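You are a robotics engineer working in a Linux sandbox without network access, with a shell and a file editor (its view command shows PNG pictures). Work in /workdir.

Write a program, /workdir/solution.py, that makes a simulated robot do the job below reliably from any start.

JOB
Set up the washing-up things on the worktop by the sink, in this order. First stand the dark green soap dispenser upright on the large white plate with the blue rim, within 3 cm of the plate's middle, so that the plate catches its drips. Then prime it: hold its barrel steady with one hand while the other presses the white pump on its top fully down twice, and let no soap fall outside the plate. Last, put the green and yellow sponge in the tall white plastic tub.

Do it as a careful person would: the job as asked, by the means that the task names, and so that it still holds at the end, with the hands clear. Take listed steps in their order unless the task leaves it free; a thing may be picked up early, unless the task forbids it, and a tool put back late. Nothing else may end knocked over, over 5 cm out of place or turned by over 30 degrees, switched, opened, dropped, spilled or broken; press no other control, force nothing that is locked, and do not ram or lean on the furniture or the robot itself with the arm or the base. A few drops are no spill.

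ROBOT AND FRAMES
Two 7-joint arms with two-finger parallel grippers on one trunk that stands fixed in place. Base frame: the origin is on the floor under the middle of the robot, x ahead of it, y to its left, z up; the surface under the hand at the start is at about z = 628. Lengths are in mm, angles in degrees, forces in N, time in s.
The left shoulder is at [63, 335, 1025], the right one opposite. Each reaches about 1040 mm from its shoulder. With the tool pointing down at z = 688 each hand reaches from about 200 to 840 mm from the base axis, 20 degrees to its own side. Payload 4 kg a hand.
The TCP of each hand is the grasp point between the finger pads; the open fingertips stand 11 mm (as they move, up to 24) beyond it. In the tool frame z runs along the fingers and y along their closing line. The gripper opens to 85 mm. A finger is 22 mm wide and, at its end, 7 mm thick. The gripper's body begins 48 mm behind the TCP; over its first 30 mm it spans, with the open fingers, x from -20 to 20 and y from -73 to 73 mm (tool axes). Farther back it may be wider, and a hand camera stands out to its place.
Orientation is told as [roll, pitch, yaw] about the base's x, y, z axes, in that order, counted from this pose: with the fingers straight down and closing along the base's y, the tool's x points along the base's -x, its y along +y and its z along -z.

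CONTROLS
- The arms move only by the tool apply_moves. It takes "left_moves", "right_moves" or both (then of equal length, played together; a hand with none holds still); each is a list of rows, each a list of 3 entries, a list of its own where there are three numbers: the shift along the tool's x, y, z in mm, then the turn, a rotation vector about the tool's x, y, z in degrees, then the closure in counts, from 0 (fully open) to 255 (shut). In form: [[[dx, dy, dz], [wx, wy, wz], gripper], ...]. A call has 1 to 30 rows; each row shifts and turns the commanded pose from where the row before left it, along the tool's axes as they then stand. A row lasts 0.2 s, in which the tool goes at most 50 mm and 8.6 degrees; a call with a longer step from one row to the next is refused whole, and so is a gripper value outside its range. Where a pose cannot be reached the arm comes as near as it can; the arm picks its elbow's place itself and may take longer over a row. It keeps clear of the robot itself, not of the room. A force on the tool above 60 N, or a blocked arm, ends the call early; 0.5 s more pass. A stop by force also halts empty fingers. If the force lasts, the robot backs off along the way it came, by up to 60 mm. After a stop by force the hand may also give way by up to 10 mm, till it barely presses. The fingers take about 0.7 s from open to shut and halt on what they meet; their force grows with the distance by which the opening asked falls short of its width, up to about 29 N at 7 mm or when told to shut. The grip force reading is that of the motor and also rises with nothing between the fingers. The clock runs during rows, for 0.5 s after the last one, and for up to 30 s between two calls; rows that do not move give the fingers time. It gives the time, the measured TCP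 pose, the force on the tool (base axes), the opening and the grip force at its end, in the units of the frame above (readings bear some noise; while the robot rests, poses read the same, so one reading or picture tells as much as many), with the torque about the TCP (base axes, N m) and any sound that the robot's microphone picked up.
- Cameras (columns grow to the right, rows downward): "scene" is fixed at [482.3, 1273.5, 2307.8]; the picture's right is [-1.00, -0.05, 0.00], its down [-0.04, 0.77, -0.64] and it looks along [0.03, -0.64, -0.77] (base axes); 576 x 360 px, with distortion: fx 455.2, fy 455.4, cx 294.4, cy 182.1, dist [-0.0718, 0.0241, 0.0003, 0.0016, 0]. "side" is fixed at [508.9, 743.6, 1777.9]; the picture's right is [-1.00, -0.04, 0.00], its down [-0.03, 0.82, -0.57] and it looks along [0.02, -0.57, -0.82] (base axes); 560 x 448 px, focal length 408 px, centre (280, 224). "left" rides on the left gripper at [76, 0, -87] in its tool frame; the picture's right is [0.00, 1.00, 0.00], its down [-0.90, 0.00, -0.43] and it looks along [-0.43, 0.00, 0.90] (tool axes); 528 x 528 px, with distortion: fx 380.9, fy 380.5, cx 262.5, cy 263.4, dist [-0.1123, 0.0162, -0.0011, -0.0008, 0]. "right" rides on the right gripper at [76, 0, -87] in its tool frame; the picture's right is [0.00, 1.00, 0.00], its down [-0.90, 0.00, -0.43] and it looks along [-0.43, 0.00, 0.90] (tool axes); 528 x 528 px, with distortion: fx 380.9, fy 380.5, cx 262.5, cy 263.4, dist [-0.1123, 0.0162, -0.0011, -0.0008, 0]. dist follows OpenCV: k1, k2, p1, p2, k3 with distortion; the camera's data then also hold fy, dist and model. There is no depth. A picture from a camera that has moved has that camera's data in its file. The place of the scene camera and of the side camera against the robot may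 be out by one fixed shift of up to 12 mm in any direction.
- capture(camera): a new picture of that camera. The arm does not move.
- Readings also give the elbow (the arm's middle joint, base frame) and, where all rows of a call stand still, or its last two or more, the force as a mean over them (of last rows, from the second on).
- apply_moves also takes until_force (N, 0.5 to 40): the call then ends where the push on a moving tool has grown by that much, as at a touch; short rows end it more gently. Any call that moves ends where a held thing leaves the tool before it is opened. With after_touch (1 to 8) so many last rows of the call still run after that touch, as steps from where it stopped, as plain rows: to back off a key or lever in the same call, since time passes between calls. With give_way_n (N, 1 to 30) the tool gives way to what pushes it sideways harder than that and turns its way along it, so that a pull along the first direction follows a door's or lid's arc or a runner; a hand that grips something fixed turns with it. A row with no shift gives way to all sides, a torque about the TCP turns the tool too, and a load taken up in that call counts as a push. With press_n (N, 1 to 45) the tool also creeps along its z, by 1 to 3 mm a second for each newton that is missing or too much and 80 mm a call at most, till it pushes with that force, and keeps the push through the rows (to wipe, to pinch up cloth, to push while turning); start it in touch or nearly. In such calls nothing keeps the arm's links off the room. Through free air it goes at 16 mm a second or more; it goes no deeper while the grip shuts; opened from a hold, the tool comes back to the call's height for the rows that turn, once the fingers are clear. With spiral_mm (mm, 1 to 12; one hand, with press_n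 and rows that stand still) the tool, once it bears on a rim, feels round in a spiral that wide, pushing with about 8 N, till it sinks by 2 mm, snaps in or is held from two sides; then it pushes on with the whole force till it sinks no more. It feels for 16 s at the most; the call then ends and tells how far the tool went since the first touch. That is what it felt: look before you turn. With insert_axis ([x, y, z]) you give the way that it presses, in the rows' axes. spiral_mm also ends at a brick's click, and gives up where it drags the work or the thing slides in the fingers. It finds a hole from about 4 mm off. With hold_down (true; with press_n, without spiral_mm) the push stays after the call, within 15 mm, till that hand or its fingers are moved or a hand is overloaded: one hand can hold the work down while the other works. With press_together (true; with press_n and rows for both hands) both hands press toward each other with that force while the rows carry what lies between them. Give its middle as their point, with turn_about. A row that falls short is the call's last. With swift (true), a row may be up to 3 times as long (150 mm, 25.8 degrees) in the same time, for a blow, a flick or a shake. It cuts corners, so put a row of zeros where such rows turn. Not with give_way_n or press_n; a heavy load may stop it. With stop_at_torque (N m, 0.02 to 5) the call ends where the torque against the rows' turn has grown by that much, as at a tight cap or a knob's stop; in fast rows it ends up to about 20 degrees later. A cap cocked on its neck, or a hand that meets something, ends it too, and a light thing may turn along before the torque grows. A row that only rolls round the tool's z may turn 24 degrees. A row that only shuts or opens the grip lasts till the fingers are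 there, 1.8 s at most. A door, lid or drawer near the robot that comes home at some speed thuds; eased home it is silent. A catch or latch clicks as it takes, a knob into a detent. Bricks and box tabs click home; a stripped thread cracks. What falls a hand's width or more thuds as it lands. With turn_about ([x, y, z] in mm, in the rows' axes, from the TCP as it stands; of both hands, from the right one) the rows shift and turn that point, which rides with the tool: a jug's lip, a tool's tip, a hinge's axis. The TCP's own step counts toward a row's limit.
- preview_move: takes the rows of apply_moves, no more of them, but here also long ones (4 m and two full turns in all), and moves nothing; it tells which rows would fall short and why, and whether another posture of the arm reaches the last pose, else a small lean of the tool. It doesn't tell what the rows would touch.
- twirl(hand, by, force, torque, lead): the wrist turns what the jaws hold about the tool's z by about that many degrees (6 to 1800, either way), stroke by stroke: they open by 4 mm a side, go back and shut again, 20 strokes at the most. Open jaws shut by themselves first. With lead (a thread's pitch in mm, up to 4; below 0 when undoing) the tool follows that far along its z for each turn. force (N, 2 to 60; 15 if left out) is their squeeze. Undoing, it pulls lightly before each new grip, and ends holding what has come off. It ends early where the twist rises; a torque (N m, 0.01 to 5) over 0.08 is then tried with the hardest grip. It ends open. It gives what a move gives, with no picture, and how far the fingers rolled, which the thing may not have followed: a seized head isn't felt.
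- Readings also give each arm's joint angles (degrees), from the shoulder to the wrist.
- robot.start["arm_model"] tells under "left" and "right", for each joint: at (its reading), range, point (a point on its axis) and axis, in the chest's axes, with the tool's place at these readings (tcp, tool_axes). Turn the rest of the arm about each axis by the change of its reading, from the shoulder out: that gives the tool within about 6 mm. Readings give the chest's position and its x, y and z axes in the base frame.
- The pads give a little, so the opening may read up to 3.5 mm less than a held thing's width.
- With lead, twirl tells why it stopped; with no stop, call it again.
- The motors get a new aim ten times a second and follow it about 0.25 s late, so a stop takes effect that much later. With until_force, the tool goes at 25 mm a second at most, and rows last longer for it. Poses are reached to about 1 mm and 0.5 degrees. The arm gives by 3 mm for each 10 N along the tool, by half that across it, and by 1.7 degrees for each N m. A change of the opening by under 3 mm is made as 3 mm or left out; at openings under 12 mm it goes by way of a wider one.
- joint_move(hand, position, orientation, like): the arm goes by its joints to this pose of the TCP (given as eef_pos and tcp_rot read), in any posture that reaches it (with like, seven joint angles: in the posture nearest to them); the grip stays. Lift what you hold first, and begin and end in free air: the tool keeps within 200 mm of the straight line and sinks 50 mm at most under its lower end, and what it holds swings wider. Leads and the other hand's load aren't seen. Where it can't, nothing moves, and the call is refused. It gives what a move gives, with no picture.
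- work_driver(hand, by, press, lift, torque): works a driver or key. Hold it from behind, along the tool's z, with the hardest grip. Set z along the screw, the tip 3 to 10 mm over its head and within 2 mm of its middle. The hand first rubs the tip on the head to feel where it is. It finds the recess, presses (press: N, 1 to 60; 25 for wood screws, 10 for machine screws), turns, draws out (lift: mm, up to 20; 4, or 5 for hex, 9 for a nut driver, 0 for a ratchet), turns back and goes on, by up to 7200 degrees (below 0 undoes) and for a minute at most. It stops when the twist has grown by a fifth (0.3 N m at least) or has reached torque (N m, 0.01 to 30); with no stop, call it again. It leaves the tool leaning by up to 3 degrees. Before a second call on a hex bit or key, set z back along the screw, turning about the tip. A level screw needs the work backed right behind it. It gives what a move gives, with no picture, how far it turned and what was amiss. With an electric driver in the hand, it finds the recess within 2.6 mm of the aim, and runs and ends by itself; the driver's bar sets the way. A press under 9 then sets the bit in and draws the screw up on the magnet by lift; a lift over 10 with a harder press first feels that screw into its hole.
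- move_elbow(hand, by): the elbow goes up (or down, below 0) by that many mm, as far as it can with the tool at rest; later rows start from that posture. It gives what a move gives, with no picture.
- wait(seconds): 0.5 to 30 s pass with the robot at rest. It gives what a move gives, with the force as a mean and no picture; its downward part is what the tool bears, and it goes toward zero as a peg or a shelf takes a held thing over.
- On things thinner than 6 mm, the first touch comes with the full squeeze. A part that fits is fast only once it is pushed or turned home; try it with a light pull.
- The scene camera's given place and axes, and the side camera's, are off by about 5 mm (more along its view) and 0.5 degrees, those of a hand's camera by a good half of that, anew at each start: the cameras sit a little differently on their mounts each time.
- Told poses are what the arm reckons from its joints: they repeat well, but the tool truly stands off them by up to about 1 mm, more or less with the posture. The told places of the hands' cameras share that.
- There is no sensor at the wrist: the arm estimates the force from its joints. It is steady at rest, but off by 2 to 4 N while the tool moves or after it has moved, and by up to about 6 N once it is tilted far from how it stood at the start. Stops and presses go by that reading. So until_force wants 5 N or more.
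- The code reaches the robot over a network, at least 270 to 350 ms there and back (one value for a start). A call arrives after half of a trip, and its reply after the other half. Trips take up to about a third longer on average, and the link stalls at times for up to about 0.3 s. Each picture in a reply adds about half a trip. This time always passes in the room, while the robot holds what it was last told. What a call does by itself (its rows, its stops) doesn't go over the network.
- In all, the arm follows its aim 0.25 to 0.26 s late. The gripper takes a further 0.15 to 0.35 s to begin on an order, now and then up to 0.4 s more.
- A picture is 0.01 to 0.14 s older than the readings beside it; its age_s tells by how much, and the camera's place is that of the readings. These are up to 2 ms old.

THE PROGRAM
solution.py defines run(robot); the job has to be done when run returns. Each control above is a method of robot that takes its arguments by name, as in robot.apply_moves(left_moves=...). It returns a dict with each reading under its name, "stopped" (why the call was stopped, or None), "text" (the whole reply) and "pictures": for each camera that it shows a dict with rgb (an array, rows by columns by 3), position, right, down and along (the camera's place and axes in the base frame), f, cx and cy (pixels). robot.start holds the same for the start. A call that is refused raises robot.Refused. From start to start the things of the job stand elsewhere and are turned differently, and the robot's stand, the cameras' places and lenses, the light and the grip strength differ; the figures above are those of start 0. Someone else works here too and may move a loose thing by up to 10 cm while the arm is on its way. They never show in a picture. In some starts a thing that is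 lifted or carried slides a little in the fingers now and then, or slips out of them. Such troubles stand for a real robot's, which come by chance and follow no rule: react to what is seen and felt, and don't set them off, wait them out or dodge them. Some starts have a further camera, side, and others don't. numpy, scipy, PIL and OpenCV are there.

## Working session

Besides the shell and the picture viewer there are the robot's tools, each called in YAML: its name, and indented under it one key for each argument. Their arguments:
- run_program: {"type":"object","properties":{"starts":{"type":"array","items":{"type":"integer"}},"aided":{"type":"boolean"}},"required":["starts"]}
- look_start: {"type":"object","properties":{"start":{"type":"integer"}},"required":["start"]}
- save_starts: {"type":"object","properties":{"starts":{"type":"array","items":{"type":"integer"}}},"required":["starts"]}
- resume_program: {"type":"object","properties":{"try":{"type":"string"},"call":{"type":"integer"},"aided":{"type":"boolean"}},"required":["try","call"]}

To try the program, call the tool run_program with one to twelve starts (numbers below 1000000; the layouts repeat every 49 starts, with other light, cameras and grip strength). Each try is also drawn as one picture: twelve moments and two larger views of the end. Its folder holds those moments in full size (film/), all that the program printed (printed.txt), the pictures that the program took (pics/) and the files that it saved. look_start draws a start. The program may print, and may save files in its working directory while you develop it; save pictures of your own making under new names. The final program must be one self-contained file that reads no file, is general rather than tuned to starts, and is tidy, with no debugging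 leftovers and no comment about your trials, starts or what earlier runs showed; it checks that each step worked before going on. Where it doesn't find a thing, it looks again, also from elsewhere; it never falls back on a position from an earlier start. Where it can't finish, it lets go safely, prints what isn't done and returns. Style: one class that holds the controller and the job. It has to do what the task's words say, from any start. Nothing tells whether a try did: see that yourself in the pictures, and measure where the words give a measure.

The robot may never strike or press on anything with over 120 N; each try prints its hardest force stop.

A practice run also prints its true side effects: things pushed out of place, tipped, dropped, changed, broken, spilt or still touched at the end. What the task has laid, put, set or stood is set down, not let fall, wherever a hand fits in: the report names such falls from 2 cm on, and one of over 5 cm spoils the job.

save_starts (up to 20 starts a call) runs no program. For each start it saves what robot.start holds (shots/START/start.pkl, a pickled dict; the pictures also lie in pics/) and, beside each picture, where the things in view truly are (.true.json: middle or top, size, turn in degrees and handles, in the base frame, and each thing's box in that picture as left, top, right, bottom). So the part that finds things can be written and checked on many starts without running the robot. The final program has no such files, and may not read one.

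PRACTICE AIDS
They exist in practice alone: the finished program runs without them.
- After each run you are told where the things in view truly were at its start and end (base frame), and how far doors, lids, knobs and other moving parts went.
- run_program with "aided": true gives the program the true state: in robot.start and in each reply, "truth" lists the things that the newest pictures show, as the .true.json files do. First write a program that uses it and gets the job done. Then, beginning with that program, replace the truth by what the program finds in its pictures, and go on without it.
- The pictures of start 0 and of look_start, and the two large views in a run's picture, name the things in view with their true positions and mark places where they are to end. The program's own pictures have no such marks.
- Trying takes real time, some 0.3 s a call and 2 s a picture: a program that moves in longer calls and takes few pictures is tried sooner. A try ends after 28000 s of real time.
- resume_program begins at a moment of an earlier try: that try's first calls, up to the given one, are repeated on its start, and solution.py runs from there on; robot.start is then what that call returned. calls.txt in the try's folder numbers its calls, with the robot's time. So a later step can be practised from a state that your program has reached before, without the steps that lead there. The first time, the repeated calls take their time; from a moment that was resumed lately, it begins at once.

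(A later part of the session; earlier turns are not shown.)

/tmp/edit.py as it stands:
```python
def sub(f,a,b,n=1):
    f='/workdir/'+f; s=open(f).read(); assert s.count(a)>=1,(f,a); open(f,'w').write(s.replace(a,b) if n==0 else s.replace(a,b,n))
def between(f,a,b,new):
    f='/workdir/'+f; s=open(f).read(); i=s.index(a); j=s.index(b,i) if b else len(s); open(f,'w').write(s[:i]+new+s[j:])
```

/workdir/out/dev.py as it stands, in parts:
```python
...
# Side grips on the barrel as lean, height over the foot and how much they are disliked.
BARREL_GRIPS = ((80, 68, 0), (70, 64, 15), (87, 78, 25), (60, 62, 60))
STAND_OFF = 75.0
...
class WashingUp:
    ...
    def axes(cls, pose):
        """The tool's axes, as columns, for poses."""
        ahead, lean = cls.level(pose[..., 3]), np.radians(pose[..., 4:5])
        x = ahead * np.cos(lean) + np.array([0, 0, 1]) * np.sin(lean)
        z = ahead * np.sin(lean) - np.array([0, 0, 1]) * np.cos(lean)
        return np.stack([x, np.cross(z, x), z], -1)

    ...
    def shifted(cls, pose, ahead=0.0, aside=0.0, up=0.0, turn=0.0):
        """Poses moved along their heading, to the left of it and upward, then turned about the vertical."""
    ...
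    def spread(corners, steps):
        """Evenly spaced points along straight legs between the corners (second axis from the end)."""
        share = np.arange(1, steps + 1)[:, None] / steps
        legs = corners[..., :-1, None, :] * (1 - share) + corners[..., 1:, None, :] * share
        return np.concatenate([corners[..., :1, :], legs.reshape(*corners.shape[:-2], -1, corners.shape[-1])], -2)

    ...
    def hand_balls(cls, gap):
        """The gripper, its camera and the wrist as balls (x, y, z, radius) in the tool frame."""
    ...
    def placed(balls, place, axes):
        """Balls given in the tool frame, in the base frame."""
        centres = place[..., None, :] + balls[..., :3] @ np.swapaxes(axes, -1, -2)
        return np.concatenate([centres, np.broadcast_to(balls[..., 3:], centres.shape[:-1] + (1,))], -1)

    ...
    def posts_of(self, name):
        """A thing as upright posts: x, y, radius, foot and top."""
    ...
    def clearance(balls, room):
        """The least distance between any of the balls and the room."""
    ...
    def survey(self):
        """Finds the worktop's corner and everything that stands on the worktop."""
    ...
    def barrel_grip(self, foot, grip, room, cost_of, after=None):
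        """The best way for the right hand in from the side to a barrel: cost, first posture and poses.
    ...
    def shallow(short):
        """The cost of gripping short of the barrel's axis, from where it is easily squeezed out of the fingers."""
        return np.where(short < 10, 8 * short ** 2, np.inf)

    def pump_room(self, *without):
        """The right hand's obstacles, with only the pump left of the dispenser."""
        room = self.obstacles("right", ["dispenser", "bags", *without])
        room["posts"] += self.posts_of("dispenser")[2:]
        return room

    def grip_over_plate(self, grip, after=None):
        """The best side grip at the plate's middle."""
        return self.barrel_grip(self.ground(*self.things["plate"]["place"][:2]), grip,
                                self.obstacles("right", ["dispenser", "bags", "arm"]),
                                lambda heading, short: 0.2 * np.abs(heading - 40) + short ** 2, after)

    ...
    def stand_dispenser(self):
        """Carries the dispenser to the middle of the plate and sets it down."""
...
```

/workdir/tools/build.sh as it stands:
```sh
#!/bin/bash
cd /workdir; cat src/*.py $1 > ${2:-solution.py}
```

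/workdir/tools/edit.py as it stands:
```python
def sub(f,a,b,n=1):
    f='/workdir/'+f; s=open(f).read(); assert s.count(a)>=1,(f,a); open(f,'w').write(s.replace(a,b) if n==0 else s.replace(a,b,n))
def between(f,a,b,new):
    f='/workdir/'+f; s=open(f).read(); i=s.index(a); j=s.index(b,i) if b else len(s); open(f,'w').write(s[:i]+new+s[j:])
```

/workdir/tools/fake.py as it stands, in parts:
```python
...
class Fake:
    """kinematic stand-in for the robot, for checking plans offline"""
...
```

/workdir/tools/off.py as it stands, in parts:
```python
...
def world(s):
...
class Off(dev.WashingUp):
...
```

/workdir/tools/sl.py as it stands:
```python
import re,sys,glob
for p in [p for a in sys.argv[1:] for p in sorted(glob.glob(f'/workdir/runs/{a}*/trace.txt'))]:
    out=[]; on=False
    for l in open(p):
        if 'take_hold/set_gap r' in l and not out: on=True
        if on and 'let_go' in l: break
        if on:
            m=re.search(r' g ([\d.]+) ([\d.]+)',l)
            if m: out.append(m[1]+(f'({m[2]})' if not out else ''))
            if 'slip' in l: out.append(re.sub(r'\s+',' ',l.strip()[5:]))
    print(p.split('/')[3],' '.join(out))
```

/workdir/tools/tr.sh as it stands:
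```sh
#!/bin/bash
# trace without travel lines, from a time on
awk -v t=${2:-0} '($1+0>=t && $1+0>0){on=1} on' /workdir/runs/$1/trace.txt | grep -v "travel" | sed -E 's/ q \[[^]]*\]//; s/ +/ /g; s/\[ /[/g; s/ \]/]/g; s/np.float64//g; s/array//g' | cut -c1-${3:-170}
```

```bash
cd /workdir; sed -n 268,300p src/50_job.py; cat src/30_move.py
```

```text
    def lift_dispenser(self):
        """Lifts the dispenser, drawing it out from under the lip of the window sill if need be."""
        rest = self.pose("right")
        rest[0] -= max(self.things["dispenser"]["place"][0] + BARREL[1][0] + 6 - self.corner[0] - SILL, 0)
        self.held["right"]["rest"] = rest
        self.slide("right", self.shifted(rest, up=4), self.shifted(rest, up=16), pace=4)

    def lower_onto_plate(self, grip):
        """Brings the held dispenser to the plate's middle, unless it slides or the plate moves meanwhile. Tells which.

        The arm cannot hover at the end of its reach, so to a far plate it comes down the plate's slope.
        """
        to_go = np.linalg.norm(self.pose("right")[:2] - self.things["plate"]["place"][:2])
        if not self.check_hold("right") and to_go > PLATE_RADIUS + 100:
            raise Setback("the dispenser has slid in the fingers and needs a new grip")
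        plan = self.grip_over_plate((grip[0], self.hang("right"), 0))
        rest = self.cheapest([plan], "the plate is out of the right hand's reach")[2][1]
        back, hover = self.overreach("right", rest), PLATE_HEIGHT - PLATE_FLOOR + 22
        ramp = [self.shifted(rest, -back, 0, hover)]
        if back:
            ramp += [self.shifted(rest, -back, 0, min(10 + back / 3, hover)), self.shifted(rest, up=7)]
        if not self.carry("right", ramp[0], heed=True) or not self.still_there("plate", "left"):
            return False
        self.check_hold("right")
        if back:
            rise = WORKTOP + PLATE_FLOOR + self.hang("right") - rest[2]
            self.slide("right", *self.shifted(ramp[1:], up=rise), pace=5)
        self.set_down("right", WORKTOP + PLATE_FLOOR)
        if not self.still_there("plate", "left"):
            self.slide("right", *ramp[::-1], pace=5)
            return False
        return True

    # ------------------------------------------------------------------ planning and moving

    def choose(self, hand, corners, shape, room, cost, wanted, least, after=None):
        """The best of candidate paths (a stack of lists of poses) for a hand whose shape is given as balls.

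        Gives its cost, the posture to begin it in and its poses. The cost is infinite if the arm can follow
        no path that has the least clearance. The paths that suit the hand best are tried first.
        """
        paths = self.spread(corners, 4)
        shoulder, wrist = self.arms[hand]["point"][[1, 5]]
        span = np.linalg.norm(paths[..., :3] - 309.5 * self.axes(paths)[..., 2] - shoulder, axis=-1)
        cost = cost + 0.5 * np.maximum(span.max(-1) - 690, 0)
        near = (span.max(-1) < np.linalg.norm(wrist - shoulder) - 2) & (span.min(-1) > 255) & (cost < np.inf)
        corners, paths, cost = corners[near], paths[near], cost[near]
        best = np.inf, None, None
        if near.any():
            balls = self.placed(shape, paths[..., :3], self.axes(paths))
            clear = self.clearance(balls, room).min(-1)
            cost = cost + 10 * np.maximum(wanted - clear, 0) ** 1.3 + 4 * self.bag_push(balls).max(-1)
            order = [index for index in np.argsort(cost) if clear[index] >= least][:400]
            for batch in (order[first:first + 50] for first in range(0, len(order), 50)):
                if cost[batch[0]] + 30 < best[0]:
                    postures, strain = self.strain(hand, corners[batch], room, after)
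                    best = min(best, *zip(cost[batch] + strain, postures, corners[batch]), key=lambda plan: plan[0])
        return best

    def strain(self, hand, corners, room, after):
        """For each path, the best posture to begin it in and how awkward that is for the arm.

        A hand that holds something has to get there in one sweep from where it is, or from after: a pose and a posture.
        """
        after = (self.pose(hand), self.joints(hand)) if hand in self.held else after
        swivel, flipped = np.zeros((2, 1)) if after else self.choices((-25, 0, 25, 50), (0, 1))
        first = np.repeat(corners[:, :1], len(swivel), 1)
        if after:
            lead = self.spread(np.stack(np.broadcast_arrays(after[0], first), -2), 16)
            begin = self.follow(hand, np.tile(after[1], (len(first), 1, 1)), lead)[0][..., -1, :]
        else:
            begin = self.posture(hand, first, swivel, flipped > 0)
        steps = max(4, int(np.abs(np.diff(corners[..., 3:], axis=1)).max(initial=0) / 12))
        postures, faults = self.follow(hand, begin, self.spread(corners, steps)[:, None])
        clear = self.clearance(self.arm_balls(hand, postures), room).min(-1)
        strain = (2 * np.maximum(20 - self.slack(hand, postures).min(-1), 0) + 0.1 * np.abs(swivel) + 15 * flipped
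                  + 0.1 * np.abs(postures[..., 0, [2, 4]]).sum(-1) + 2 * np.maximum(40 - clear, 0)
                  + 0.5 * np.abs(np.diff(postures, axis=-2)).max((-1, -2), initial=0))
        strain[(faults.max(-1) > 0) | (clear < 8)] = np.inf
        return postures[np.arange(len(corners)), strain.argmin(1), 0], strain.min(1)

    @staticmethod
    def cheapest(plans, complaint):
        """The best of plans that each begin with their cost."""
        best = min(plans, key=lambda plan: plan[0], default=(np.inf,))
        if best[0] == np.inf:
            raise Setback(complaint)
        return best

    def route(self, start, goal, scatter, judge):
        """The cheapest way found from start to goal, straight or by two corners.

        judge takes a stack of densely sampled ways and gives their costs and their faults.
        """
        straight = self.spread(np.array([start, goal]), 3)
        cost, fault = judge(self.spread(straight[None], 9))
        best, lowest, faulty = straight[[0, -1]], cost[0] + 200 * fault[0], fault[0]
        if lowest < 5:
            return best
        for attempt in range(4):
            middle, width = straight[1:3], np.array([scatter, scatter]) * (1 + attempt / 2)
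            for _ in range(9):
                ways = np.repeat(straight[None], 70, 0)
                ways[:, 1:3] = middle + width * self.random.normal(size=(70, *width.shape))
                cost, fault = judge(self.spread(ways, 9))
                lengths = np.linalg.norm(np.diff(ways, axis=1) / np.maximum(scatter, 1), axis=-1).sum(1)
                cost = cost + 200 * fault + 5 * lengths - 5 * np.linalg.norm((goal - start) / np.maximum(scatter, 1))
                order = np.argsort(cost)
                if cost[order[0]] < lowest:
                    best, lowest, faulty = ways[order[0]], cost[order[0]], fault[order[0]]
                middle, width = ways[order[:8], 1:3].mean(0), 0.4 * width + 0.6 * ways[order[:8], 1:3].std(0)
            if not faulty:
                return best
        raise Setback("no clear way for the arm")

    @staticmethod
    def crowding(clear, wanted):
        """Cost and fault of ways, from the clearance along them. A way's ends excuse what is next to them."""
        index = np.arange(clear.shape[-1])
        owed = np.minimum(clear[:, :1] + 3 * index, clear[:, -1:] + 3 * index[::-1]) - 2
        return (0.3 * np.maximum(np.minimum(owed, wanted) - clear, 0).sum(-1),
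                np.maximum(np.minimum(owed, 0.3 * wanted) - clear, 0).sum(-1))

    def call(self, control, **arguments):
        """Works one of the robot's controls, keeps track of what the hands hold and tells why it was stopped."""
        try:
            self.state = getattr(self.robot, control)(**arguments)
        except self.robot.Refused as refusal:
            raise Setback(f"{control} was refused: {refusal}") from None
        for hand, hold in self.held.items():
            self.things[hold["name"]] = self.in_hand(hand, hold["slip"])
        return self.state["stopped"]

    def travel(self, hand, goal):
        """Takes an empty hand through free air into a posture."""
        room, start = self.obstacles(hand), self.joints(hand)
        if np.abs(goal - start).max() < 1:
            return

        def judge(ways):
            cost, fault = self.crowding(self.clearance(self.body(hand, ways), room), 45)
            return cost, fault + np.maximum(-self.slack(hand, ways)[:, 1:], 0).sum(-1)

        way = self.route(start, goal, np.array([15, 15, 15, 15, 20, 20, 25.0]), judge)
        for leg in zip(way, way[1:]):
            for joints in self.spread(np.array(leg), int(np.abs(leg[1] - leg[0]).max() / 70) + 1)[1:]:
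                place, axes = self.forward(self.arms[hand], joints)[:2]
                angles = Rotation.from_matrix(axes @ np.diag([-1.0, 1, -1])).as_euler("xyz", degrees=True)
                stopped = self.call("joint_move", hand=hand, position=place.tolist(), orientation=angles.tolist(),
                                    like=joints.tolist())
                if stopped or np.linalg.norm(self.tool(hand)[0] - place) > 8:
                    raise Setback(f"the {hand} arm did not get through ({stopped})")

    def go_to(self, hand, poses, cost):
        """Takes an empty hand to the best of the poses that it can reach with room to spare."""
        plan = self.choose(hand, poses[:, None], self.hand_with_load(hand), self.obstacles(hand), cost, 30, 10)
        self.travel(hand, self.cheapest([plan], f"no free place for the {hand} hand")[1])

    def park(self, hand):
        """Takes an empty hand out of the other one's way."""
        aside, rise = self.choices((0, -60, 60), (0, 50))
        home = np.array([330, self.arms[hand]["point"][1, 1], WORKTOP + 320, 0, 45])
        self.go_to(hand, self.shifted(np.tile(home, (len(rise), 1)), 0, aside, rise), np.abs(aside) + rise)

    def counts(self, hand):
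        return int(np.clip(round(np.interp(self.asked_gap[hand], (0, 24.8, 52, OPEN), (255, 180, 100, 0))), 0, 255))

    def rows(self, hand, path):
        """The rows that take a tool from where it is through poses."""
        (place, axes), rows = self.tool(hand), []
        for pose, turned in zip(path, self.axes(path)):
            turn = Rotation.from_matrix(axes.T @ turned).as_rotvec(degrees=True)
            rows.append([((pose[:3] - place) @ axes).tolist(), turn.tolist(), self.counts(hand)])
            place, axes = pose[:3], turned
        return {f"{hand}_moves": rows}

    def slide(self, hand, *corners, pace=20.0, heed=False, **options):
        """Moves a tool in straight legs, pace mm a row. Tells whether that ended early: at an until_force touch or,
        with heed, because the fingers' opening shows that what they hold has shifted.

        A stretched arm lags, so it is given time to catch up, and what is then left of the way is asked for once more.
        """
        way = np.array([self.pose(hand), *corners])
        way[1:, 3] += 360 * np.round((way[0, 3] - way[1, 3]) / 360)
        path = []
        for leg in zip(way, way[1:]):
            change = leg[1] - leg[0]
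            steps = int(max(np.linalg.norm(change[:3]) / pace, np.abs(change[3:]).sum() / 4)) + 1
            path.extend(self.spread(np.array(leg), steps)[1:])
        for part in [*np.array_split(path, np.ceil(len(path) / (6 if heed else 15))), way[-1:]]:
            stopped = self.call("apply_moves", **self.rows(hand, part), **options)
            if stopped and "as much as was asked" in stopped:
                return True
            if not stopped and np.linalg.norm(self.tool(hand)[0] - part[-1, :3]) > 4:
                self.call("wait", seconds=2)
            place, axes = self.tool(hand)
            miss = np.linalg.norm(place - part[-1, :3])
            if stopped or miss > 22 or np.trace(axes.T @ self.axes(part[-1])) < 2.99:
                raise Setback(f"the {hand} hand did not get through ({stopped or 'it fell short'})")
            if heed and self.has_shifted(hand):
                return True
            if miss < 3 and np.allclose(part[-1], way[-1]):
                break
        return False

    def nudge(self, hand, rise, pace):
        """Moves a tool's aim up or down, whatever holds the tool back."""
        steps = int(np.ceil(abs(rise) / pace))
        row = [(self.tool(hand)[1][2] * rise / steps).tolist(), [0, 0, 0], self.counts(hand)]
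        stopped = self.call("apply_moves", **{f"{hand}_moves": [row] * steps})
        if stopped:
            raise Setback(f"the {hand} hand was stopped ({stopped})")

    def set_gap(self, hand, gap):
        """Drives the fingers to an opening and gives the opening that they stop at."""
        self.asked_gap[hand] = gap
        self.call("apply_moves", **{f"{hand}_moves": [[[0, 0, 0], [0, 0, 0], self.counts(hand)]]})
        return self.gap(hand)

    def rate_ways(self, hand, ways):
        """For ways that begin where the hand is: the clearance from the room and from the bags, and their faults."""
        room = self.obstacles(hand, without=["bags"])
        postures, faults = self.follow(hand, np.tile(self.joints(hand), (len(ways), 1)), ways)
        balls = np.concatenate([self.placed(self.hand_with_load(hand), ways[..., :3], self.axes(ways)),
                                self.arm_balls(hand, postures)], -2)
        return self.clearance(balls, room), self.clearance(balls, {"posts": self.bags}), faults[:, 1:].sum(-1)

    def overreach(self, hand, pose):
        """How far poses lie beyond the reach of a loaded arm."""
        return np.maximum(np.linalg.norm(pose[..., :2] - self.arms[hand]["point"][1, :2], axis=-1) - LOADED_REACH, 0)

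    def carry(self, hand, goal, heed=False):
        """Takes a held thing to a pose, low and over the worktop rather than the basin. Tells whether it got there."""
        start, basin = self.pose(hand), self.corner + np.array(BASIN)

        def judge(ways):
            clear, spare, faults = self.rate_ways(hand, ways)
            cost, fault = np.add(self.crowding(clear, 22), self.crowding(spare, 30))
            steps = np.linalg.norm(np.diff(ways[..., :3], axis=1), axis=-1)
            exposed = np.all((ways[..., :2] > basin[0]) & (ways[..., :2] < basin[1]), -1)
            exposed |= ways[..., 0] < self.corner[0] + 30
            high = np.maximum(ways[..., 2] - max(start[2], goal[2]), 0)
            cost += self.overreach(hand, ways).sum(-1)
            return cost + (steps * (0.06 * exposed + 0.001 * high)[:, 1:]).sum(-1), fault + faults

        way = self.route(start, goal, np.array([70, 70, 25, 20, 4.0]), judge)
        return not self.slide(hand, *way, pace=25, heed=heed)

    def back_off(self, hand):
        """Draws an empty hand straight out of wherever it is."""
        ahead, aside, up = self.choices((0, -40, -80), (-30, 0, 30), (0, 25, 70, 120))
        start = np.tile(self.pose(hand), (len(up), 1))
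        ways = self.spread(np.stack([start, self.shifted(start, ahead, aside, up)], 1), 12)
        clear, spare, faults = self.rate_ways(hand, ways)
        if clear[0, 0] < 20 or spare[0, 0] < 8:
            cost = 10 * np.maximum(clear[:, 0] - clear.min(1), 0) + 100 * faults
            cost -= np.minimum(clear[:, -1], 30) + np.minimum(spare[:, -1], 8)
            self.slide(hand, ways[np.argmin(cost + 0.05 * np.abs(aside) + 0.02 * (up - ahead)), -1], pace=12)
```

```bash
cd /workdir; cat tools/off.py; tools/tr.sh 024_start291 0 170 | head -70; ls runs | tail -30
```

```text
"""offline check of the planning on the true layouts"""
import sys,os,time,traceback; sys.path[:0]=['/workdir/tools','/workdir/out']
import numpy as np; np.set_printoptions(precision=0,suppress=True,linewidth=150)
from scipy.spatial.transform import Rotation
from fake import Fake; from lay import layout; import dev, pickle
def world(s):
    T=layout(s); limes=[t for k,t in T.items() if isinstance(k,tuple)]
    lime=max((t['centre'] for t in limes),key=lambda c:c[0])
    corner=np.array(lime[:2])-(170,245)+(1.5,4)
    for n,r in (('dish brush',(99,606)),('opened fish sauce bottle',(469,706)),('mung bean jar',(459,826)),('bag of chayote',(494,-24)),('rice bowl',(514,-236))):
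        if n in T: corner=np.array(T[n]['centre'][:2])-r
    corner=np.array({31:(300,-95),37:(300,-46),21:(300,-46),1:(251,-96),9:(301,-146),32:(251,-96)}.get(s,corner),float)
    if 'sink tap spout' in T: corner=np.array(T['sink tap spout']['pivot'][:2])-(499,-421)
    W={}
    for n,k in (('plate','dinner plate'),('tub','white tub'),('glass','tall glass')):
        if k in T: W[n]={'place':np.array([*T[k]['centre'][:2],810.])}
    W['bowl']={'place':np.array([*(corner+(516,-235)),814.])}
    d=T['dish soap dispenser']; W['dispenser']={'place':np.array([*d['centre'][:2],814.]),'axes':Rotation.from_euler('z',d['yaw']-90,degrees=True).as_matrix()}
    c=np.array(T['sponge']['corners']); e=max((c[1]-c[0],c[2]-c[1]),key=np.linalg.norm)
    W['sponge']={'place':np.array([*T['sponge']['centre'][:2],826.]),'axes':Rotation.from_euler('z',np.arctan2(e[1],e[0])).as_matrix()}
    cl=[(*(corner+p),r,810,850) for p,r in (((169,241),23),((119,181),23),((107,510),27),((102,554),26),((99,606),26))]
    return corner,W,cl
class Off(dev.WashingUp):
    def look(s,hand): s.last_view[hand]=None
    def view(s,h,p): return None
    def find_corner(s,v): s.corner=s.W[0]; s.bags=list(np.add(dev.BAGS,(*s.corner,0,810,810))); return True
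    def find_clutter(s,v): s.clutter=s.W[2]
    def find(s,name,v):
        if name not in s.things and name in s.W[1]: s.things[name]=s.W[1][name]
        return True
    def find_on_plate(s,v): return s.things['dispenser']
    def set_gap(s,h,g):
        r=super().set_gap(h,g)
        if s.want: s.robot.s[h+'_finger_gap']=s.want; s.robot.hold[h]=s.want; s.want=None; return s.gap(h)
        s.robot.hold[h]=0; s.robot.s[h+'_finger_gap']=g; return g
    want=None
    def holds(s,h): return True
    def check_hold(s,h): s.held[h]["checked"]=s.gap(h); return True
    def sponge_in_tub(s): return np.linalg.norm((s.things['sponge']['place']-s.things['tub']['place'])[:2])<50
    def take_hold(s,h,n,a,w):
        s.want=w; super().take_hold(h,n,a,w); s.log.append(f'{n[:1]}{s.pose(h)[3:]}')
    def let_go(s,h,g=85.):
        n=s.held[h]["name"]; t=s.things[n]['place']; p=s.bag_push(s.placed(s.hand_with_load(h),*s.tool(h)))
        s.log.append(f'>{s.pose(h)[3:]}'+(f'z{t[2]-855:.0f},d{np.linalg.norm((s.pose(h)-s.held[h]["rest"])[:2]):.0f}' if n=='sponge' else f'o{np.linalg.norm((t-s.things["plate"]["place"])[:2]):.0f}')+(f'BAG{p:.0f}' if p>8 else '')); super().let_go(h,g)
    def slide(s,h,*c,**k):
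        if 'until_force' in k and h=='right': c=[s.shifted(c[0],up=5)]
        super().slide(h,*c,**k); return False
    def press_pump(s): s.strokes+=1; s.log.append(f'P{s.pose("left")[3:]}' if s.strokes==1 else '')
def trial(k,W=None):
    r=Fake(k%60); J=Off(r); r.job=J; J.W=W or world(k); J.log=[]; t=time.time()
    try: J.survey(); J.stand_dispenser(); J.prime(); J.stow_sponge(); J.check_plate(); res='ok'
    except dev.Setback as e: res='FAIL '+str(e)+' @'+'/'.join(f.name for f in traceback.extract_tb(e.__traceback__)[1:4])
    print(k,res,r.n,f'{time.time()-t:.0f}s',' '.join(J.log).replace('.','').replace('  ',' ').replace('[ ','['),flush=True)
    return J
if __name__=='__main__':
  for k in (list(map(int,sys.argv[1:])) or range(49)): trial(k)
look 3 left
look 4 left
look 5 left
look 6 left
look 7 right
look 8 right
 find plate True [586.9 191.6 810.] [0.93] 
 find dispenser True [769.4 -499.2 814.] [0.76, 0.79] (53, ([0., 0., 1.]))
 find tub True [714.4 -89.4 810.] [0.75] 
 find sponge True [295.5 82.2 826.] [0.85, 0.61, 0.55] (102, ([0., 0., 1.]))
 find glass True [603. -78.3 810.] [0.39] 
 find bowl True [766.4 -381. 814.] [0.76] 
look 9 left
 find plate True [587.1 192.3 810.] [0.96] 
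 on plate None
look 10 right
 find dispenser True [774.2 -502. 814.] [0.77, 0.81] (68, ([0., 0., 1.]))
63.4 stand_dispenser/grip_barrel/slide r [769.3 -499.1 880.9 -36. 79.7] F [-1.5, -2.9, 0.6] g 85.1 0.1 
65.5 grip_barrel/take_hold/set_gap r [769.4 -498.8 881.4 -35.9 79.7] F [-1.6, -2.6, 0.7] g 73.1 40.3 
67.6 stand_dispenser/lift_dispenser/slide r [769.4 -498.8 897.4 -35.8 79.7] F [-2.5, -2.9, -2.8] g 73.1 39.9 
look 11 right
 slip [0.2 2.3 -1.3] 0.84 hang 68.5 True
71.9 lower_onto_plate/carry/slide r [666.8 -461.5 913. -35.4 82.2] F [-2.7, -3.5, -3.4] g 73.1 40.0 
73.9 lower_onto_plate/carry/slide r [583.6 -358.6 923.4 -31.7 81.5] F [-2.5, -3.1, -4.0] g 73.1 40.5 
76.1 lower_onto_plate/carry/slide r [519.5 -226.4 928.1 -26. 79.4] F [-1.7, -3.3, -3.6] g 73.1 40.0 
78.2 lower_onto_plate/carry/slide r [489.2 -100.2 930.2 -15. 78.4] F [-3.6, -3.5, -3.5] g 73.1 40.1 
80.0 lower_onto_plate/carry/slide r [522.6 -2.3 929.8 4.4 79.1] F [-3.9, -2.2, -3.0] g 73.1 40.0 
81.8 lower_onto_plate/carry/slide r [554.5 94.6 929.3 22.7 79.4] F [-4.7, -2.1, -2.9] g 73.1 40.5 
84.4 lower_onto_plate/carry/slide r [586.9 192.8 928.8 42.1 80.2] F [-5.0, -2.1, -2.9] g 73.1 40.2 
look 12 left
 find plate True [587.1 192. 810.] [0.78] 
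look 13 right
 slip [0.9 6.4 -0.] 0.81 hang 67.9 True
89.3 lower_onto_plate/set_down/slide r [586.7 192.4 901.4 42.1 80.2] F [-4.1, -2.3, -3.0] g 73.1 40.8 
92.3 lower_onto_plate/set_down/slide r [587.5 194. 885.3 42.1 80.2] F [-4.4, -1.3, -0.3] g 73.1 40.8 stopped in row 10 (right hand): the force on the tool changed by as m
93.8 lower_onto_plate/set_down/slide r [587.1 193.6 885.2 42.2 80.2] F [-4.7, -1.0, -0.6] g 73.1 40.4 stopped in row 4 (right hand): the force on the tool changed by as m
look 14 left
 find plate True [586.8 191.8 810.] [0.82] 
96.7 stand_dispenser/let_go/set_gap r [587.3 193.1 884. 42.1 80.2] F [-4.9, -1.6, 2.1] g 85.1 0.1 
99.2 run/stand_dispenser/slide r [531.9 142.3 891.8 42.1 80.2] F [-4.6, -2.2, 0.4] g 85.1 0.0 
look 15 left
 find plate True [587. 192.3 810.] [0.91] 
 on plate (([589.3, 196.5, 818.]), 0.72, 133)
113.5 hold_barrel/turn_dispenser/set_gap l [589.6 196.3 1031.6 132.6 0.] F [-0.3, -0.9, 1.6] g 55.2 0.2 
115.5 hold_barrel/turn_dispenser/slide l [588.7 197.6 987.2 132.6 0.] F [-0.1, -1.1, 0.6] g 55.2 0.1 
117.7 turn_dispenser/take_hold/set_gap l [588.6 197.1 987.9 132.5 0.] F [-0.8, -1.5, 1.4] g 28.1 40.6 
119.3 hold_barrel/turn_dispenser/slide l [589.8 196. 991.9 132.6 0.] F [-1.2, -0.1, -3.4] g 28.1 41.1 
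122.5 hold_barrel/turn_dispenser/slide l [589.2 196.9 995.2 87.2 0.3] F [1.3, 0.2, -3.3] g 28.1 41.3 
124.4 hold_barrel/turn_dispenser/slide l [589. 196.3 987.6 86.7 0.] F [-0.3, -0.3, -0.9] g 28.1 40.3 
126.0 turn_dispenser/let_go/set_gap l [588.9 196.4 986.8 86.7 0.] F [0.4, -0.6, -0.1] g 54.5 0.0 
127.9 hold_barrel/turn_dispenser/slide l [589.2 196.5 1031.3 86.7 0.] F [0.6, -0.1, -2.1] g 54.5 0.1 
129.3 hold_barrel/turn_dispenser/set_gap l [589.3 196.7 1030.9 87.1 0.] F [0.7, -0.2, -2.5] g 85.1 0.2 
look 16 left
 find plate True [587.2 191.8 810.] [0.92] 
 on plate (([588.8, 195.7, 818.]), 0.73, 87)
look 17 right
 find dispenser True [590. 196. 818.] [0.8, 0.8] (62, ([0., 0., 1.]))
147.8 hold_barrel/grip_barrel/slide r [589.7 195.1 882.3 41.7 70.] F [-3.6, -1.4, 1.1] g 85.1 0.0 
150.7 grip_barrel/take_hold/set_gap r [589.2 194.9 882.5 41.7 70.] F [-3.1, -1.3, 2.4] g 72.5 40.3 
153.2 run/prime/set_gap l [537.8 205.5 1146.3 -15.1 15.] F [3.2, -2.1, -1.2] g 0.0 31.9 
156.9 run/prime/slide l [589.6 195.8 1018. 0. 0.2] F [1.6, -0.1, -2.4] g 0.0 32.2 
159.7 prime/press_pump/nudge l [589.4 195.4 997.4 0. 0.4] F [1.3, 0.9, 5.9] g 0.0 30.9 
160.8 prime/press_pump/nudge l [589.5 195.3 995.7 0. 0.4] F [1.0, 0.6, 7.0] g 0.0 31.2 
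161.8 prime/press_pump/nudge l [589.4 195.3 993.7 -0.1 0.4] F [-0.5, 0.1, 10.1] g 0.0 30.6 
162.8 prime/press_pump/nudge l [589.6 195.1 991.8 0. 0.5] F [-0.4, 1.1, 12.1] g 0.0 31.0 
163.9 prime/press_pump/nudge l [589.6 195.2 990. -0.1 0.5] F [-3.0, 0.6, 13.5] g 0.0 30.9 
164.9 prime/press_pump/nudge l [589.6 195.2 988.2 0. 0.6] F [-2.8, 1.3, 15.3] g 0.0 30.4 
165.9 prime/press_pump/nudge l [589.6 195.2 988.1 -0.1 0.6] F [-4.9, 0.9, 19.5] g 0.0 30.6 
168.5 prime/press_pump/nudge l [590. 195.6 1018.7 0. 0.3] F [-0.1, -0.7, 0.3] g 0.0 32.2 
170.8 run/prime/press_pump l [590.1 195.6 1018.5 0. 0.2] F [0.0, -0.8, 0.2] g 0.0 32.0 
021_start52
022_start215
022_start218
022_start221
022_start224
022_start52
023_start225
023_start226
023_start229
023_start230
023_start231
023_start232
023_start234
023_start237
023_start238
023_start240
023_start241
023_start243
024_start244
024_start250
024_start254
024_start260
024_start266
024_start270
024_start276
024_start282
024_start284
024_start288
024_start291
024_start292
```

```bash
cd /workdir; tools/build.sh "" out/dev.py; cat > tools/t10.py <<'EOF'
"""clearance of the first barrel grip per layout"""
import sys; sys.path[:0]=['/workdir/tools','/workdir/out']
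from off import *
class Stop(Exception): pass
class O2(Off):
    def grip_barrel(s,way,posture):
        room=s.pump_room(); p=s.spread(way[None],8)[0]
        b=s.placed(s.hand_balls(85.),p[:,:3],s.axes(p))
        c=s.clearance(b,room).min(); cb=s.clearance(b,{'posts':s.posts_of('bowl')}).min()
        print(s.k,'disp',s.things['dispenser']['place'][:2]-s.corner,'grip',way[1,2:]-(814,0,0),'clear %.1f bowl %.1f'%(c,cb),flush=True); raise Stop
for k in (list(map(int,sys.argv[1:])) or range(49)):
    r=Fake(k%60); J=O2(r); r.job=J; J.W=world(k); J.log=[]; J.k=k
    try: J.survey(); J.stand_dispenser()
    except Stop: pass
EOF
python tools/t10.py
```

```text
0 disp [532. -39.] grip [78. 12. 87.] clear 10.7 bowl 57.3
1 disp [513. -64.] grip [64. 36. 70.] clear 12.0 bowl 12.3
2 disp [ 532. -113.] grip [64. -9. 70.] clear 9.1 bowl 9.1
3 disp [513. -58.] grip [64. 36. 70.] clear 12.0 bowl 16.1
4 disp [498. -41.] grip [64. 15. 70.] clear 27.1 bowl 60.3
5 disp [ 537. -349.] grip [ 68. -21.  80.] clear -1.0 bowl -0.8
6 disp [507. -41.] grip [64. 15. 70.] clear 27.1 bowl 58.0
7 disp [514. -49.] grip [64. 33. 70.] clear 12.9 bowl 26.9
8 disp [ 516. -105.] grip [64.  0. 70.] clear 12.2 bowl 12.2
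9 disp [509. -65.] grip [64. 36. 70.] clear 13.4 bowl 13.4
10 disp [ 514. -114.] grip [ 64. -33.  70.] clear 12.4 bowl 17.5
11 disp [504. -55.] grip [64. 42. 70.] clear 13.6 bowl 13.6
12 disp [526. -43.] grip [64. 15. 70.] clear 14.1 bowl 51.3
13 disp [511. -61.] grip [64. 36. 70.] clear 14.0 bowl 15.2
14 disp [516. -60.] grip [64. 30. 70.] clear 13.0 bowl 21.8
15 disp [530. -85.] grip [64. 12. 70.] clear 12.5 bowl 15.2
16 disp [495. -93.] grip [64. 15. 70.] clear 16.5 bowl 16.5
17 disp [507. -92.] grip [64. 15. 70.] clear 13.0 bowl 13.0
18 disp [537. -75.] grip [64.  3. 70.] clear 13.0 bowl 28.6
19 disp [520. -74.] grip [64. 24. 70.] clear 13.2 bowl 16.6
20 disp [505. -71.] grip [64. 21. 70.] clear 26.8 bowl 26.8
21 disp [532. -50.] grip [64.  9. 70.] clear 13.0 bowl 48.7
22 disp [538. -77.] grip [64.  3. 70.] clear 12.0 bowl 26.7
23 disp [502. -45.] grip [64. 18. 70.] clear 12.4 bowl 53.4
24 disp [ 500. -110.] grip [64.  3. 70.] clear 12.0 bowl 12.0
25 disp [514. -40.] grip [64. 15. 70.] clear 26.1 bowl 57.1
26 disp [ 520. -103.] grip [64.  3. 70.] clear 8.2 bowl 9.8
27 disp [ 526. -111.] grip [64. -6. 70.] clear 9.9 bowl 9.9
28 disp [529. -79.] grip [64. 15. 70.] clear 11.1 bowl 18.2
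29 disp [528. -46.] grip [64. 15. 70.] clear 12.1 bowl 48.0
30 disp [508. -50.] grip [64. 42. 70.] clear 13.5 bowl 14.5
31 disp [ 519. -120.] grip [78. -9. 87.] clear 11.5 bowl 11.5
32 disp [502. -79.] grip [64. 15. 70.] clear 24.9 bowl 24.9
33 disp [510. -90.] grip [64. 15. 70.] clear 13.6 bowl 13.6
34 disp [524. -91.] grip [64. 12. 70.] clear 11.6 bowl 11.6
35 disp [519. -40.] grip [64. 15. 70.] clear 21.1 bowl 55.9
36 disp [516. -78.] grip [64. 24. 70.] clear 14.9 bowl 14.9
37 disp [ 514. -114.] grip [ 78. -18.  87.] clear 13.5 bowl 16.2
38 disp [520. -49.] grip [64. -3. 70.] clear 13.9 bowl 61.6
39 disp [516. -56.] grip [64. 30. 70.] clear 13.0 bowl 25.0
40 disp [497. -55.] grip [64. 45. 70.] clear 10.3 bowl 12.7
41 disp [514. -85.] grip [64. 15. 70.] clear 16.5 bowl 16.5
42 disp [ 531. -100.] grip [64.  0. 70.] clear 11.1 bowl 11.1
43 disp [503. -43.] grip [64. 15. 70.] clear 27.1 bowl 57.1
44 disp [508. -81.] grip [64. 15. 70.] clear 21.3 bowl 21.3
45 disp [526. -76.] grip [64. 18. 70.] clear 11.8 bowl 18.8
46 disp [ 521. -355.] grip [ 68. -42.  80.] clear -0.8 bowl -0.8
47 disp [518. -39.] grip [64. 15. 70.] clear 22.1 bowl 57.1
48 disp [537. -61.] grip [64.  3. 70.] clear 13.0 bowl 41.7
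```

```bash
cd /workdir; cat > tools/t11.py <<'EOF'
import sys; sys.path[:0]=['/workdir/tools','/workdir/out']
from off import *
for k in (5,46):
    r=Fake(k%60); s=Off(r); r.job=s; s.W=world(k); s.log=[]; s.survey(); s.watch_plate=None
    foot=s.things['dispenser']['place']; room=s.pump_room()
    print(k, 'plate',s.things['plate']['place'], 'corner',s.corner)
    for grip in ((80,68,0),(87,78,0),(80,74,0),(80,78,0),(84,76,0),(70,72,0),(70,78,0),(60,70,0),(60,76,0),(50,70,0)):
        out=[]
        for h in range(-66,1,6):
            pose=np.array([*foot[:2],foot[2]+grip[1],h,grip[0]])
            p=s.spread(np.array([[s.shifted(pose,-75),pose,s.shifted(pose,up=12)]]),8)[0]
            b=s.placed(s.hand_balls(85.),p[:,:3],s.axes(p))
            out.append('%4.0f/%3.0f'%(s.clearance(b,room).min(),s.clearance(b,{'posts':s.posts_of('bowl')}).min()))
        c,post,way=s.barrel_grip(foot,grip,room,lambda h,sh:0.3*np.abs(h-15)+s.shallow(sh))
        c2=s.grip_over_plate(grip,(way[0],post))[0] if c<np.inf else None
        print(grip[:2],''.join(out),'|',round(float(c),0),None if way is None else way[1,3],c2)
EOF
python tools/t11.py
```

```text
5 plate [570. 435. 810.] corner [301.  54.]
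(80, 68)  -31/-31 -31/-31 -31/-31 -24/-24 -15/-14 -11/ -4  -8/ -1  -3/ -1  -3/ -1 -10/ -1 -17/  0 -22/  1 | 297.0 -21.0 120.20126491008476
(87, 78)  -33/-33 -33/-33 -33/-33 -24/-24 -15/-14 -11/ -4  -7/  5  -3/  6  -2/  6  -9/  6 -17/  6 -22/  6 | 280.0 -21.0 160.56918777247913
(80, 74)  -26/-25 -25/-25 -25/-25 -24/-24 -15/-14 -11/ -4  -8/  5  -3/  5  -3/  5 -10/  5 -17/  6 -22/  7 | 293.0 -21.0 12.893920954334751
(80, 78)  -26/-21 -23/-21 -21/-21 -21/-21 -15/-14 -11/ -4  -8/  6  -3/  9  -3/  9 -10/  9 -17/ 10 -22/ 11 | 293.0 -21.0 8.872656187582155
(84, 76)  -30/-30 -30/-30 -30/-30 -24/-24 -15/-14 -11/ -4  -7/  6  -3/  7  -2/  7 -10/  7 -17/  7 -22/  7 | 286.0 -21.0 92.72124765509666
(70, 72)  -27/-10 -24/-10 -21/-10 -19/-10 -16/ -9 -12/ -1  -8/  3  -4/  3  -5/  3 -12/  3 -17/  3 -22/  5 | 309.0 -21.0 8.68210694526481
(70, 78)  -26/ -4 -24/ -4 -21/ -4 -19/ -4 -16/ -3 -12/  2  -8/  9  -4/  9  -5/  9 -11/  9 -17/  9 -22/ 10 | 309.0 -21.0 8.751355572806862
(60, 70)  -28/  0 -24/  0 -22/  0 -19/  0 -16/  0 -12/  0  -8/  0  -4/  0  -8/  0 -13/  0 -18/  1 -22/  3 | 385.0 -24.0 11.104268440835142
(60, 76)  -26/  6 -24/  6 -22/  6 -19/  6 -16/  6 -12/  6  -8/  6  -4/  6  -6/  6 -11/  6 -18/  7 -18/  8 | 370.0 -21.0 11.133189760084331
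(50, 70)  -28/ -0 -24/ -0 -22/ -0 -19/ -0 -16/ -0 -13/ -0  -9/ -0  -4/ -0  -8/ -0 -13/ -0 -18/  1 -18/  3 | 419.0 -24.0 16.680068360394095
46 plate [587. 191. 810.] corner [ 251. -146.]
(80, 68)  -31/-31 -29/-29 -18/-18  -8/ -8  -1/ -1  -3/ -1  -5/ -1  -6/ -1  -5/  1  -6/  1  -9/  1 -16/  3 | 299.0 -42.0 116.05401747451822
(87, 78)  -33/-33 -29/-29 -18/-18  -8/ -8   1/  1  -3/  6  -5/  6  -6/  6  -5/  6  -6/  6  -8/  7 -15/  8 | 251.0 -42.0 156.56978267805553
(80, 74)  -25/-25 -25/-25 -18/-18  -8/ -8   1/  2  -3/  5  -5/  5  -6/  5  -5/  6  -6/  7  -9/  7 -16/  9 | 263.0 -42.0 7.641892656929333
(80, 78)  -21/-21 -21/-21 -18/-18  -8/ -8   1/  2  -3/  9  -5/  9  -6/  9  -5/ 10  -6/ 11  -9/ 11 -16/ 12 | 263.0 -42.0 4.782793269442472
(84, 76)  -30/-30 -29/-29 -18/-18  -8/ -8   1/  2  -3/  7  -5/  7  -6/  7  -5/  7  -6/  7  -8/  7 -15/  8 | 256.0 -42.0 88.61343782802511
(70, 72)  -11/-10 -10/-10 -10/-10  -5/ -5   0/  3  -3/  3  -5/  3  -6/  3  -5/  4  -6/  6 -11/  8 -17/  9 | 277.0 -42.0 4.807815575378508
(70, 78)  -11/ -4  -8/ -4  -5/ -4  -3/ -1   0/  7  -3/  9  -5/  9  -6/  9  -5/ 10  -6/ 11 -11/ 13 -15/ 13 | 290.0 -42.0 4.899784100438575
(60, 70)  -13/  0  -8/  0  -6/  0  -3/  0  -0/  0  -4/  0  -6/  0  -6/  0  -5/  2  -8/  5 -13/  7 -17/  8 | 337.0 -42.0 6.501476030932868
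(60, 76)  -13/  6  -8/  6  -6/  6  -3/  6  -0/  6  -4/  6  -6/  6  -6/  6  -5/  7  -6/  9 -10/ 11 -17/ 12 | 346.0 -42.0 6.600254624465813
(50, 70)  -15/ -0  -9/ -0  -6/ -0  -3/ -0  -1/ -0  -4/ -0  -6/ -0  -6/ -0  -5/  2  -8/  5 -14/  7 -22/  8 | 352.0 -42.0 8.45543446869836
```

```bash
cd /workdir; for r in 021 022 023 024; do python tools/sl.py $r; done 2>&1 | cut -c1-220; ls runs | awk -F'start' '{print $2%49, $0}' | egrep '^(5|46|0|31|37) '
```

```text
021_start209 73.3(32.2) 73.3 [0.5 0.3 0.1] 0.79 hang 64.7 73.3 73.3 73.3 [0.6 1.3 0.7] 0.78 hang 64.9 73.3 73.3 73.3
021_start210 73.3(26.3) 73.3 [ 0.7 0.5 -1.1] 0.82 hang 64.5 73.3 73.3 73.3 [1.8 1.5 0.4] 0.79 hang 63.3 73.3 73.3 73.3
021_start212 73.1(30.3) 73.1 [2.3 1.9 1.7] 0.77 hang 64.4 72.9 72.5 72.5 [-1.2 5.1 2.1] 0.83 hang 69.2 72.5 72.5 72.5 72.5
021_start213 73.3(31.5) 73.3 [ 0.4 1.1 -0.3] 0.82 hang 64.7 73.3 73.3 73.3 [1.6 2.3 0.5] 0.81 hang 63.9 73.3 73.3 73.3
021_start215 73.2(39.3) 73.2 [ 0.1 3.9 -0.4] 0.82 hang 66.5 73.2 72.8 72.0 [-9.5 11.1 4.2] 0.77 hang 80.2 72.0
021_start216 73.3(41.5) 73.3 [ 1.8 -1.3 2. ] 0.86 hang 63.9 73.3 73.3 73.3 [ 1.4 -0. 1.1] 0.87 hang 64.1 73.3 73.3 73.3
021_start218 72.7(21.5) 72.4 [-7.9 7.9 2.3] 0.81 hang 75.2 72.0 71.6 71.3 [-15. 27.5 20.2] 0.52 hang 95.5 71.3 71.3
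021_start220 73.2(21.5) 73.2 [ 0.8 0. -0.3] 0.87 hang 64.1 73.2 73.2 73.2 [2.6 0.5 0.7] 0.86 hang 62.7 73.2 73.2 73.2
021_start221 72.8(26.7) 72.8 [-0.1 -2.8 -1.7] 0.86 hang 65.1 72.8 72.8 72.8 [ 3.8 -1.4 4.8] 0.71 hang 63.5 72.8 72.8 72.8
021_start223 73.1(23.9) 73.1 [ 1.1 -0.1 1.5] 0.81 hang 65.0 73.1 73.1 73.1 [2. 3.3 2.1] 0.85 hang 65.6 73.1 73.1 73.1
021_start224 73.1(39.8) 73.1 [2.1 1. 0.8] 0.83 hang 62.9 71.8 71.8 69.6 [2.1 1. 0.8] 0.08 hang 63.2 69.6 69.6
021_start52 72.9(36.4) 72.9 [ 3. -2.4 2.5] 0.72 hang 62.3 72.3 72.3 72.3 [-2.4 2.9 2.1] 0.82 hang 68.9 72.3 72.3 72.3 72.3
022_start215 73.2(39.2) 73.2 [-0.1 1.6 -0.4] 0.81 hang 65.6 True 73.2 73.2 73.2 72.8 [-2.2 2.5 1.1] 0.68 hang 68.8 True 72.8 72.8 72.8 [-1.9 2.8 2.2] 0.73 hang 69.1 True 72.8 72.8 72.8
022_start218 72.7(21.8) 72.7 [ 0.5 -0.2 0.2] 0.87 hang 64.3 True 72.7 72.7 72.7 72.4 [-4.4 1.8 1.5] 0.84 hang 70.5 True 72.4 72.4 72.4 [-5.2 1.8 1.9] 0.83 hang 71.1 True 72.4 72.4 72.4 72.4
022_start221 72.8(26.3) 72.8 [-0.1 -2.7 -1.2] 0.86 hang 64.2 True 72.8 72.8 72.8 72.8 72.8 72.8 [ 2.7 -0.3 3.7] 0.7 hang 63.7 True 72.8 72.8 72.8
022_start224 73.5(39.6) 73.5 [2.4 0.1 1. ] 0.8 hang 63.1 True 73.5 73.1 [0.1 8.2 6.8] 0.76 hang 70.4 True 73.1 73.1 73.1 [1.5 2.5 3. ] 0.79 hang 65.8 True 73.1 73.1 73.1
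022_start52 72.9(36.8) 72.9 [1.4 0. 0. ] 0.77 hang 62.8 True 72.9 72.9 72.9 72.9 72.9 [ 0. -0.8 -1.5] 0.8 hang 64.5 True 72.9 72.9 72.9
023_start225 72.9(41.6) 72.9 [0.9 0.2 0.8] 0.87 hang 64.2 True 72.9 72.9 72.9 72.9 72.9 [ 2.5 -1.1 2.9] 0.81 hang 63.3 True 72.9 72.9 72.9
023_start226 73.1(22.2) 73.1 [ 2.1 -1.8 1.6] 0.74 hang 63.7 True 73.1 73.1 73.1 73.1 73.1 [ 0. -2.1 -1.5] 0.84 hang 65.7 True 73.1 73.1 73.1
023_start229 73.2(21.7) 73.2 [ 2.1 -1.5 2.1] 0.81 hang 63.0 True 73.2 73.2 73.2 72.8 [0. 2.4 4.9] 0.64 hang 67.3 True 72.5 [-3.2 6.9 5.3] 0.86 hang 72.5 True 72.5 71.9 [-7. 8.9 8.1] 0.76 hang 78.2 False 71.9 71.9 [-7. 8.
023_start230 72.5(37.6) 72.5 [ 2.2 -3.8 2.2] 0.76 hang 63.6 True 72.5 72.5 72.5 72.5 72.5 72.5 [ 2.5 -1.6 2.5] 0.76 hang 64.5 True 72.5 72.5 72.5
023_start231 73.1(31.3) 73.1 [-0.5 -0.3 -0.7] 0.84 hang 65.2 True 73.1 73.1 73.1 73.1 73.1 [ 1.9 -1.5 1.4] 0.77 hang 63.1 True 73.1 73.1 73.1 73.1 73.1
023_start232 72.9(36.2) 72.9 [1. 0.7 0.7] 0.85 hang 64.2 True 72.9 72.9 72.9 72.9 72.9 [2.6 1.7 2.9] 0.79 hang 64.2 True 72.9 72.9 72.9
023_start234 73.1(25.9) 73.1 [ 0.4 0.1 -0.7] 0.77 hang 64.5 True 73.1 73.1 73.1 73.1 73.1 [2. 0.5 3.5] 0.73 hang 64.9 True 73.1 73.1 73.1
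023_start237 73.5(20.6) 73.5 [ 1.1 3.7 -1.3] 0.82 hang 65.6 True 73.5 73.5 73.5 73.5 73.5 73.5 [ 1.2 3. -1.7] 0.81 hang 65.4 True 73.5 73.5 73.5
023_start238 72.7(27.9) 72.7 [1.7 0.7 1.4] 0.83 hang 64.0 True 72.7 72.7 72.7 72.7 72.7 [-0.4 -1.6 -1.7] 0.83 hang 65.4 True 72.7 72.7 72.7
023_start240 72.8(42.5) 72.8 [ 0.9 1.2 -0.3] 0.82 hang 64.8 True 72.8 72.8 72.8 71.9 [-15.3 29.4 7.2] 0.5 hang 93.7 False 71.9 71.9 [-17.1 31. 6.7] 0.61 hang 95.7 False 71.9 71.9 71.9
023_start241 73.0(30.7) 73.0 [ 2. -0.5 -0.1] 0.76 hang 62.4 True 73.0 73.0 72.3 [-3.7 1.5 -1.2] 0.79 hang 68.9 True 72.3 72.3 72.3 [-3.9 1.6 -1.3] 0.79 hang 69.0 True 72.3 72.3 72.3
023_start243 73.3(29.0) 73.3 [0.5 0.3 0.2] 0.81 hang 65.2 True 72.5 [0.5 0.3 0.2] 0.2 hang 64.9 False 72.5 72.5 72.2 72.2
024_start244 73.1(25.1) 73.1 [ 2.1 -1.3 1.5] 0.81 hang 63.3 True 73.1 73.1 73.1 73.1 73.1 [ 5.7 -1.1 5.1] 0.75 hang 61.8 True 73.1 73.1 73.1
024_start250 72.4(28.2) 72.4 [ 0.2 2.6 -0.1] 0.82 hang 69.2 True 72.4 72.4 72.4 72.4 72.4 72.4 72.4 [1.9 3.5 4.6] 0.77 hang 70.2 True 72.4 72.4 72.4
024_start254 73.3(28.3) 73.3 [ 2. -0.8 0.2] 0.79 hang 62.8 True 73.3 73.3 73.3 73.3 73.3 73.3 [ 1.4 0.3 -0.4] 0.81 hang 64.1 True 73.3 73.3 73.3
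024_start260 72.8(42.4) 72.8 [-0. -0.4 -1.5] 0.81 hang 65.3 True 72.8 72.8 72.8 72.8 72.8 72.8 [ 1.8 -0.6 0.2] 0.76 hang 62.9 True 72.8 72.8 72.8
024_start266 73.1(21.6) 73.1 [-0.2 -1. 0. ] 0.82 hang 64.5 True 73.1 73.1 73.1 73.1 73.1 [-0.2 -0.7 -0.6] 0.85 hang 65.1 True 73.1 85.1 73.1 73.1 73.1
024_start270 73.2(30.5) 73.2 [1.3 1. 1.2] 0.78 hang 64.5 True 73.2 73.2 73.2 73.2 73.2 73.2 [-3.8 5.8 3. ] 0.74 hang 72.0 True 73.2 72.8 72.8
024_start276 73.3(21.7) 73.3 [-0.3 -0.3 -0.1] 0.74 hang 64.3 True 73.3 73.3 73.3 73.3 73.3 [ 1.3 -1.7 1.3] 0.69 hang 62.9 True 73.3 73.3 73.3
024_start282 72.4(35.9) 72.4 [2.1 2.1 2.9] 0.74 hang 67.9 True 72.4 72.4 72.4 72.4 72.4 72.4 [4.3 2.6 7.7] 0.65 hang 68.3 True 72.4 85.3 72.4 85.3 72.4 72.4 72.4
024_start284 72.8(23.7) 72.8 [ 1.4 1.1 -0.3] 0.84 hang 64.3 True 72.8 72.8 72.8 72.8 72.8 72.8 [2.1 1.8 1.1] 0.81 hang 64.5 True 72.8 85.3 72.8 85.3 72.8 85.3 72.8 85.3
024_start288 73.2(24.2) 73.2 [3.1 2.3 3. ] 0.81 hang 63.6 True 73.2 72.8 [0.5 6.9 6.1] 0.73 hang 68.9 True 72.8 72.8 72.8 72.8 [1. 6.3 4.3] 0.84 hang 67.6 True 72.8 85.2 72.8 85.2 72.8 72.8 72.8
024_start291 73.1(40.3) 73.1 [ 0.2 2.3 -1.3] 0.84 hang 68.5 True 73.1 73.1 73.1 73.1 73.1 73.1 73.1 [ 0.9 6.4 -0. ] 0.81 hang 67.9 True 73.1 73.1 73.1
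024_start292 73.2(40.3) 73.2 [ 0.1 2.2 -1.6] 0.81 hang 67.2 True 73.2 73.2 73.2 73.2 73.2 [ 0.8 2.1 -0.2] 0.76 hang 65.6 True 73.2 73.2 85.2 73.2 73.2
31 007_start31
37 007_start37
46 007_start46
5 007_start5
5 008_start5
5 009_start5
0 010_start0
37 011_start135
46 011_start144
0 011_start147
37 013_start184
46 013_start193
46 015_start193
5 024_start250
31 024_start276
37 024_start282
46 024_start291
```

```bash
cd /workdir/tools; cat > e.py <<'EOF'
from edit import *
sub('src/00_head.py',"BARREL_GRIPS = ((80, 68, 0), (70, 64, 15), (87, 78, 25), (60, 62, 60))","BARREL_GRIPS = ((80, 68, 0), (70, 64, 15), (87, 78, 25), (60, 62, 60), (80, 73, 70))")
EOF
python e.py; cd ..; tools/build.sh "" out/dev.py; python tools/t10.py | grep -v 'grip \[ *64'
```

```text
0 disp [532. -39.] grip [78. 12. 87.] clear 10.7 bowl 57.3
5 disp [ 537. -349.] grip [ 68. -21.  80.] clear -1.0 bowl -0.8
31 disp [ 519. -120.] grip [78. -9. 87.] clear 11.5 bowl 11.5
37 disp [ 514. -114.] grip [ 73. -24.  80.] clear 11.8 bowl 14.9
46 disp [ 521. -355.] grip [ 68. -42.  80.] clear -0.8 bowl -0.8
```

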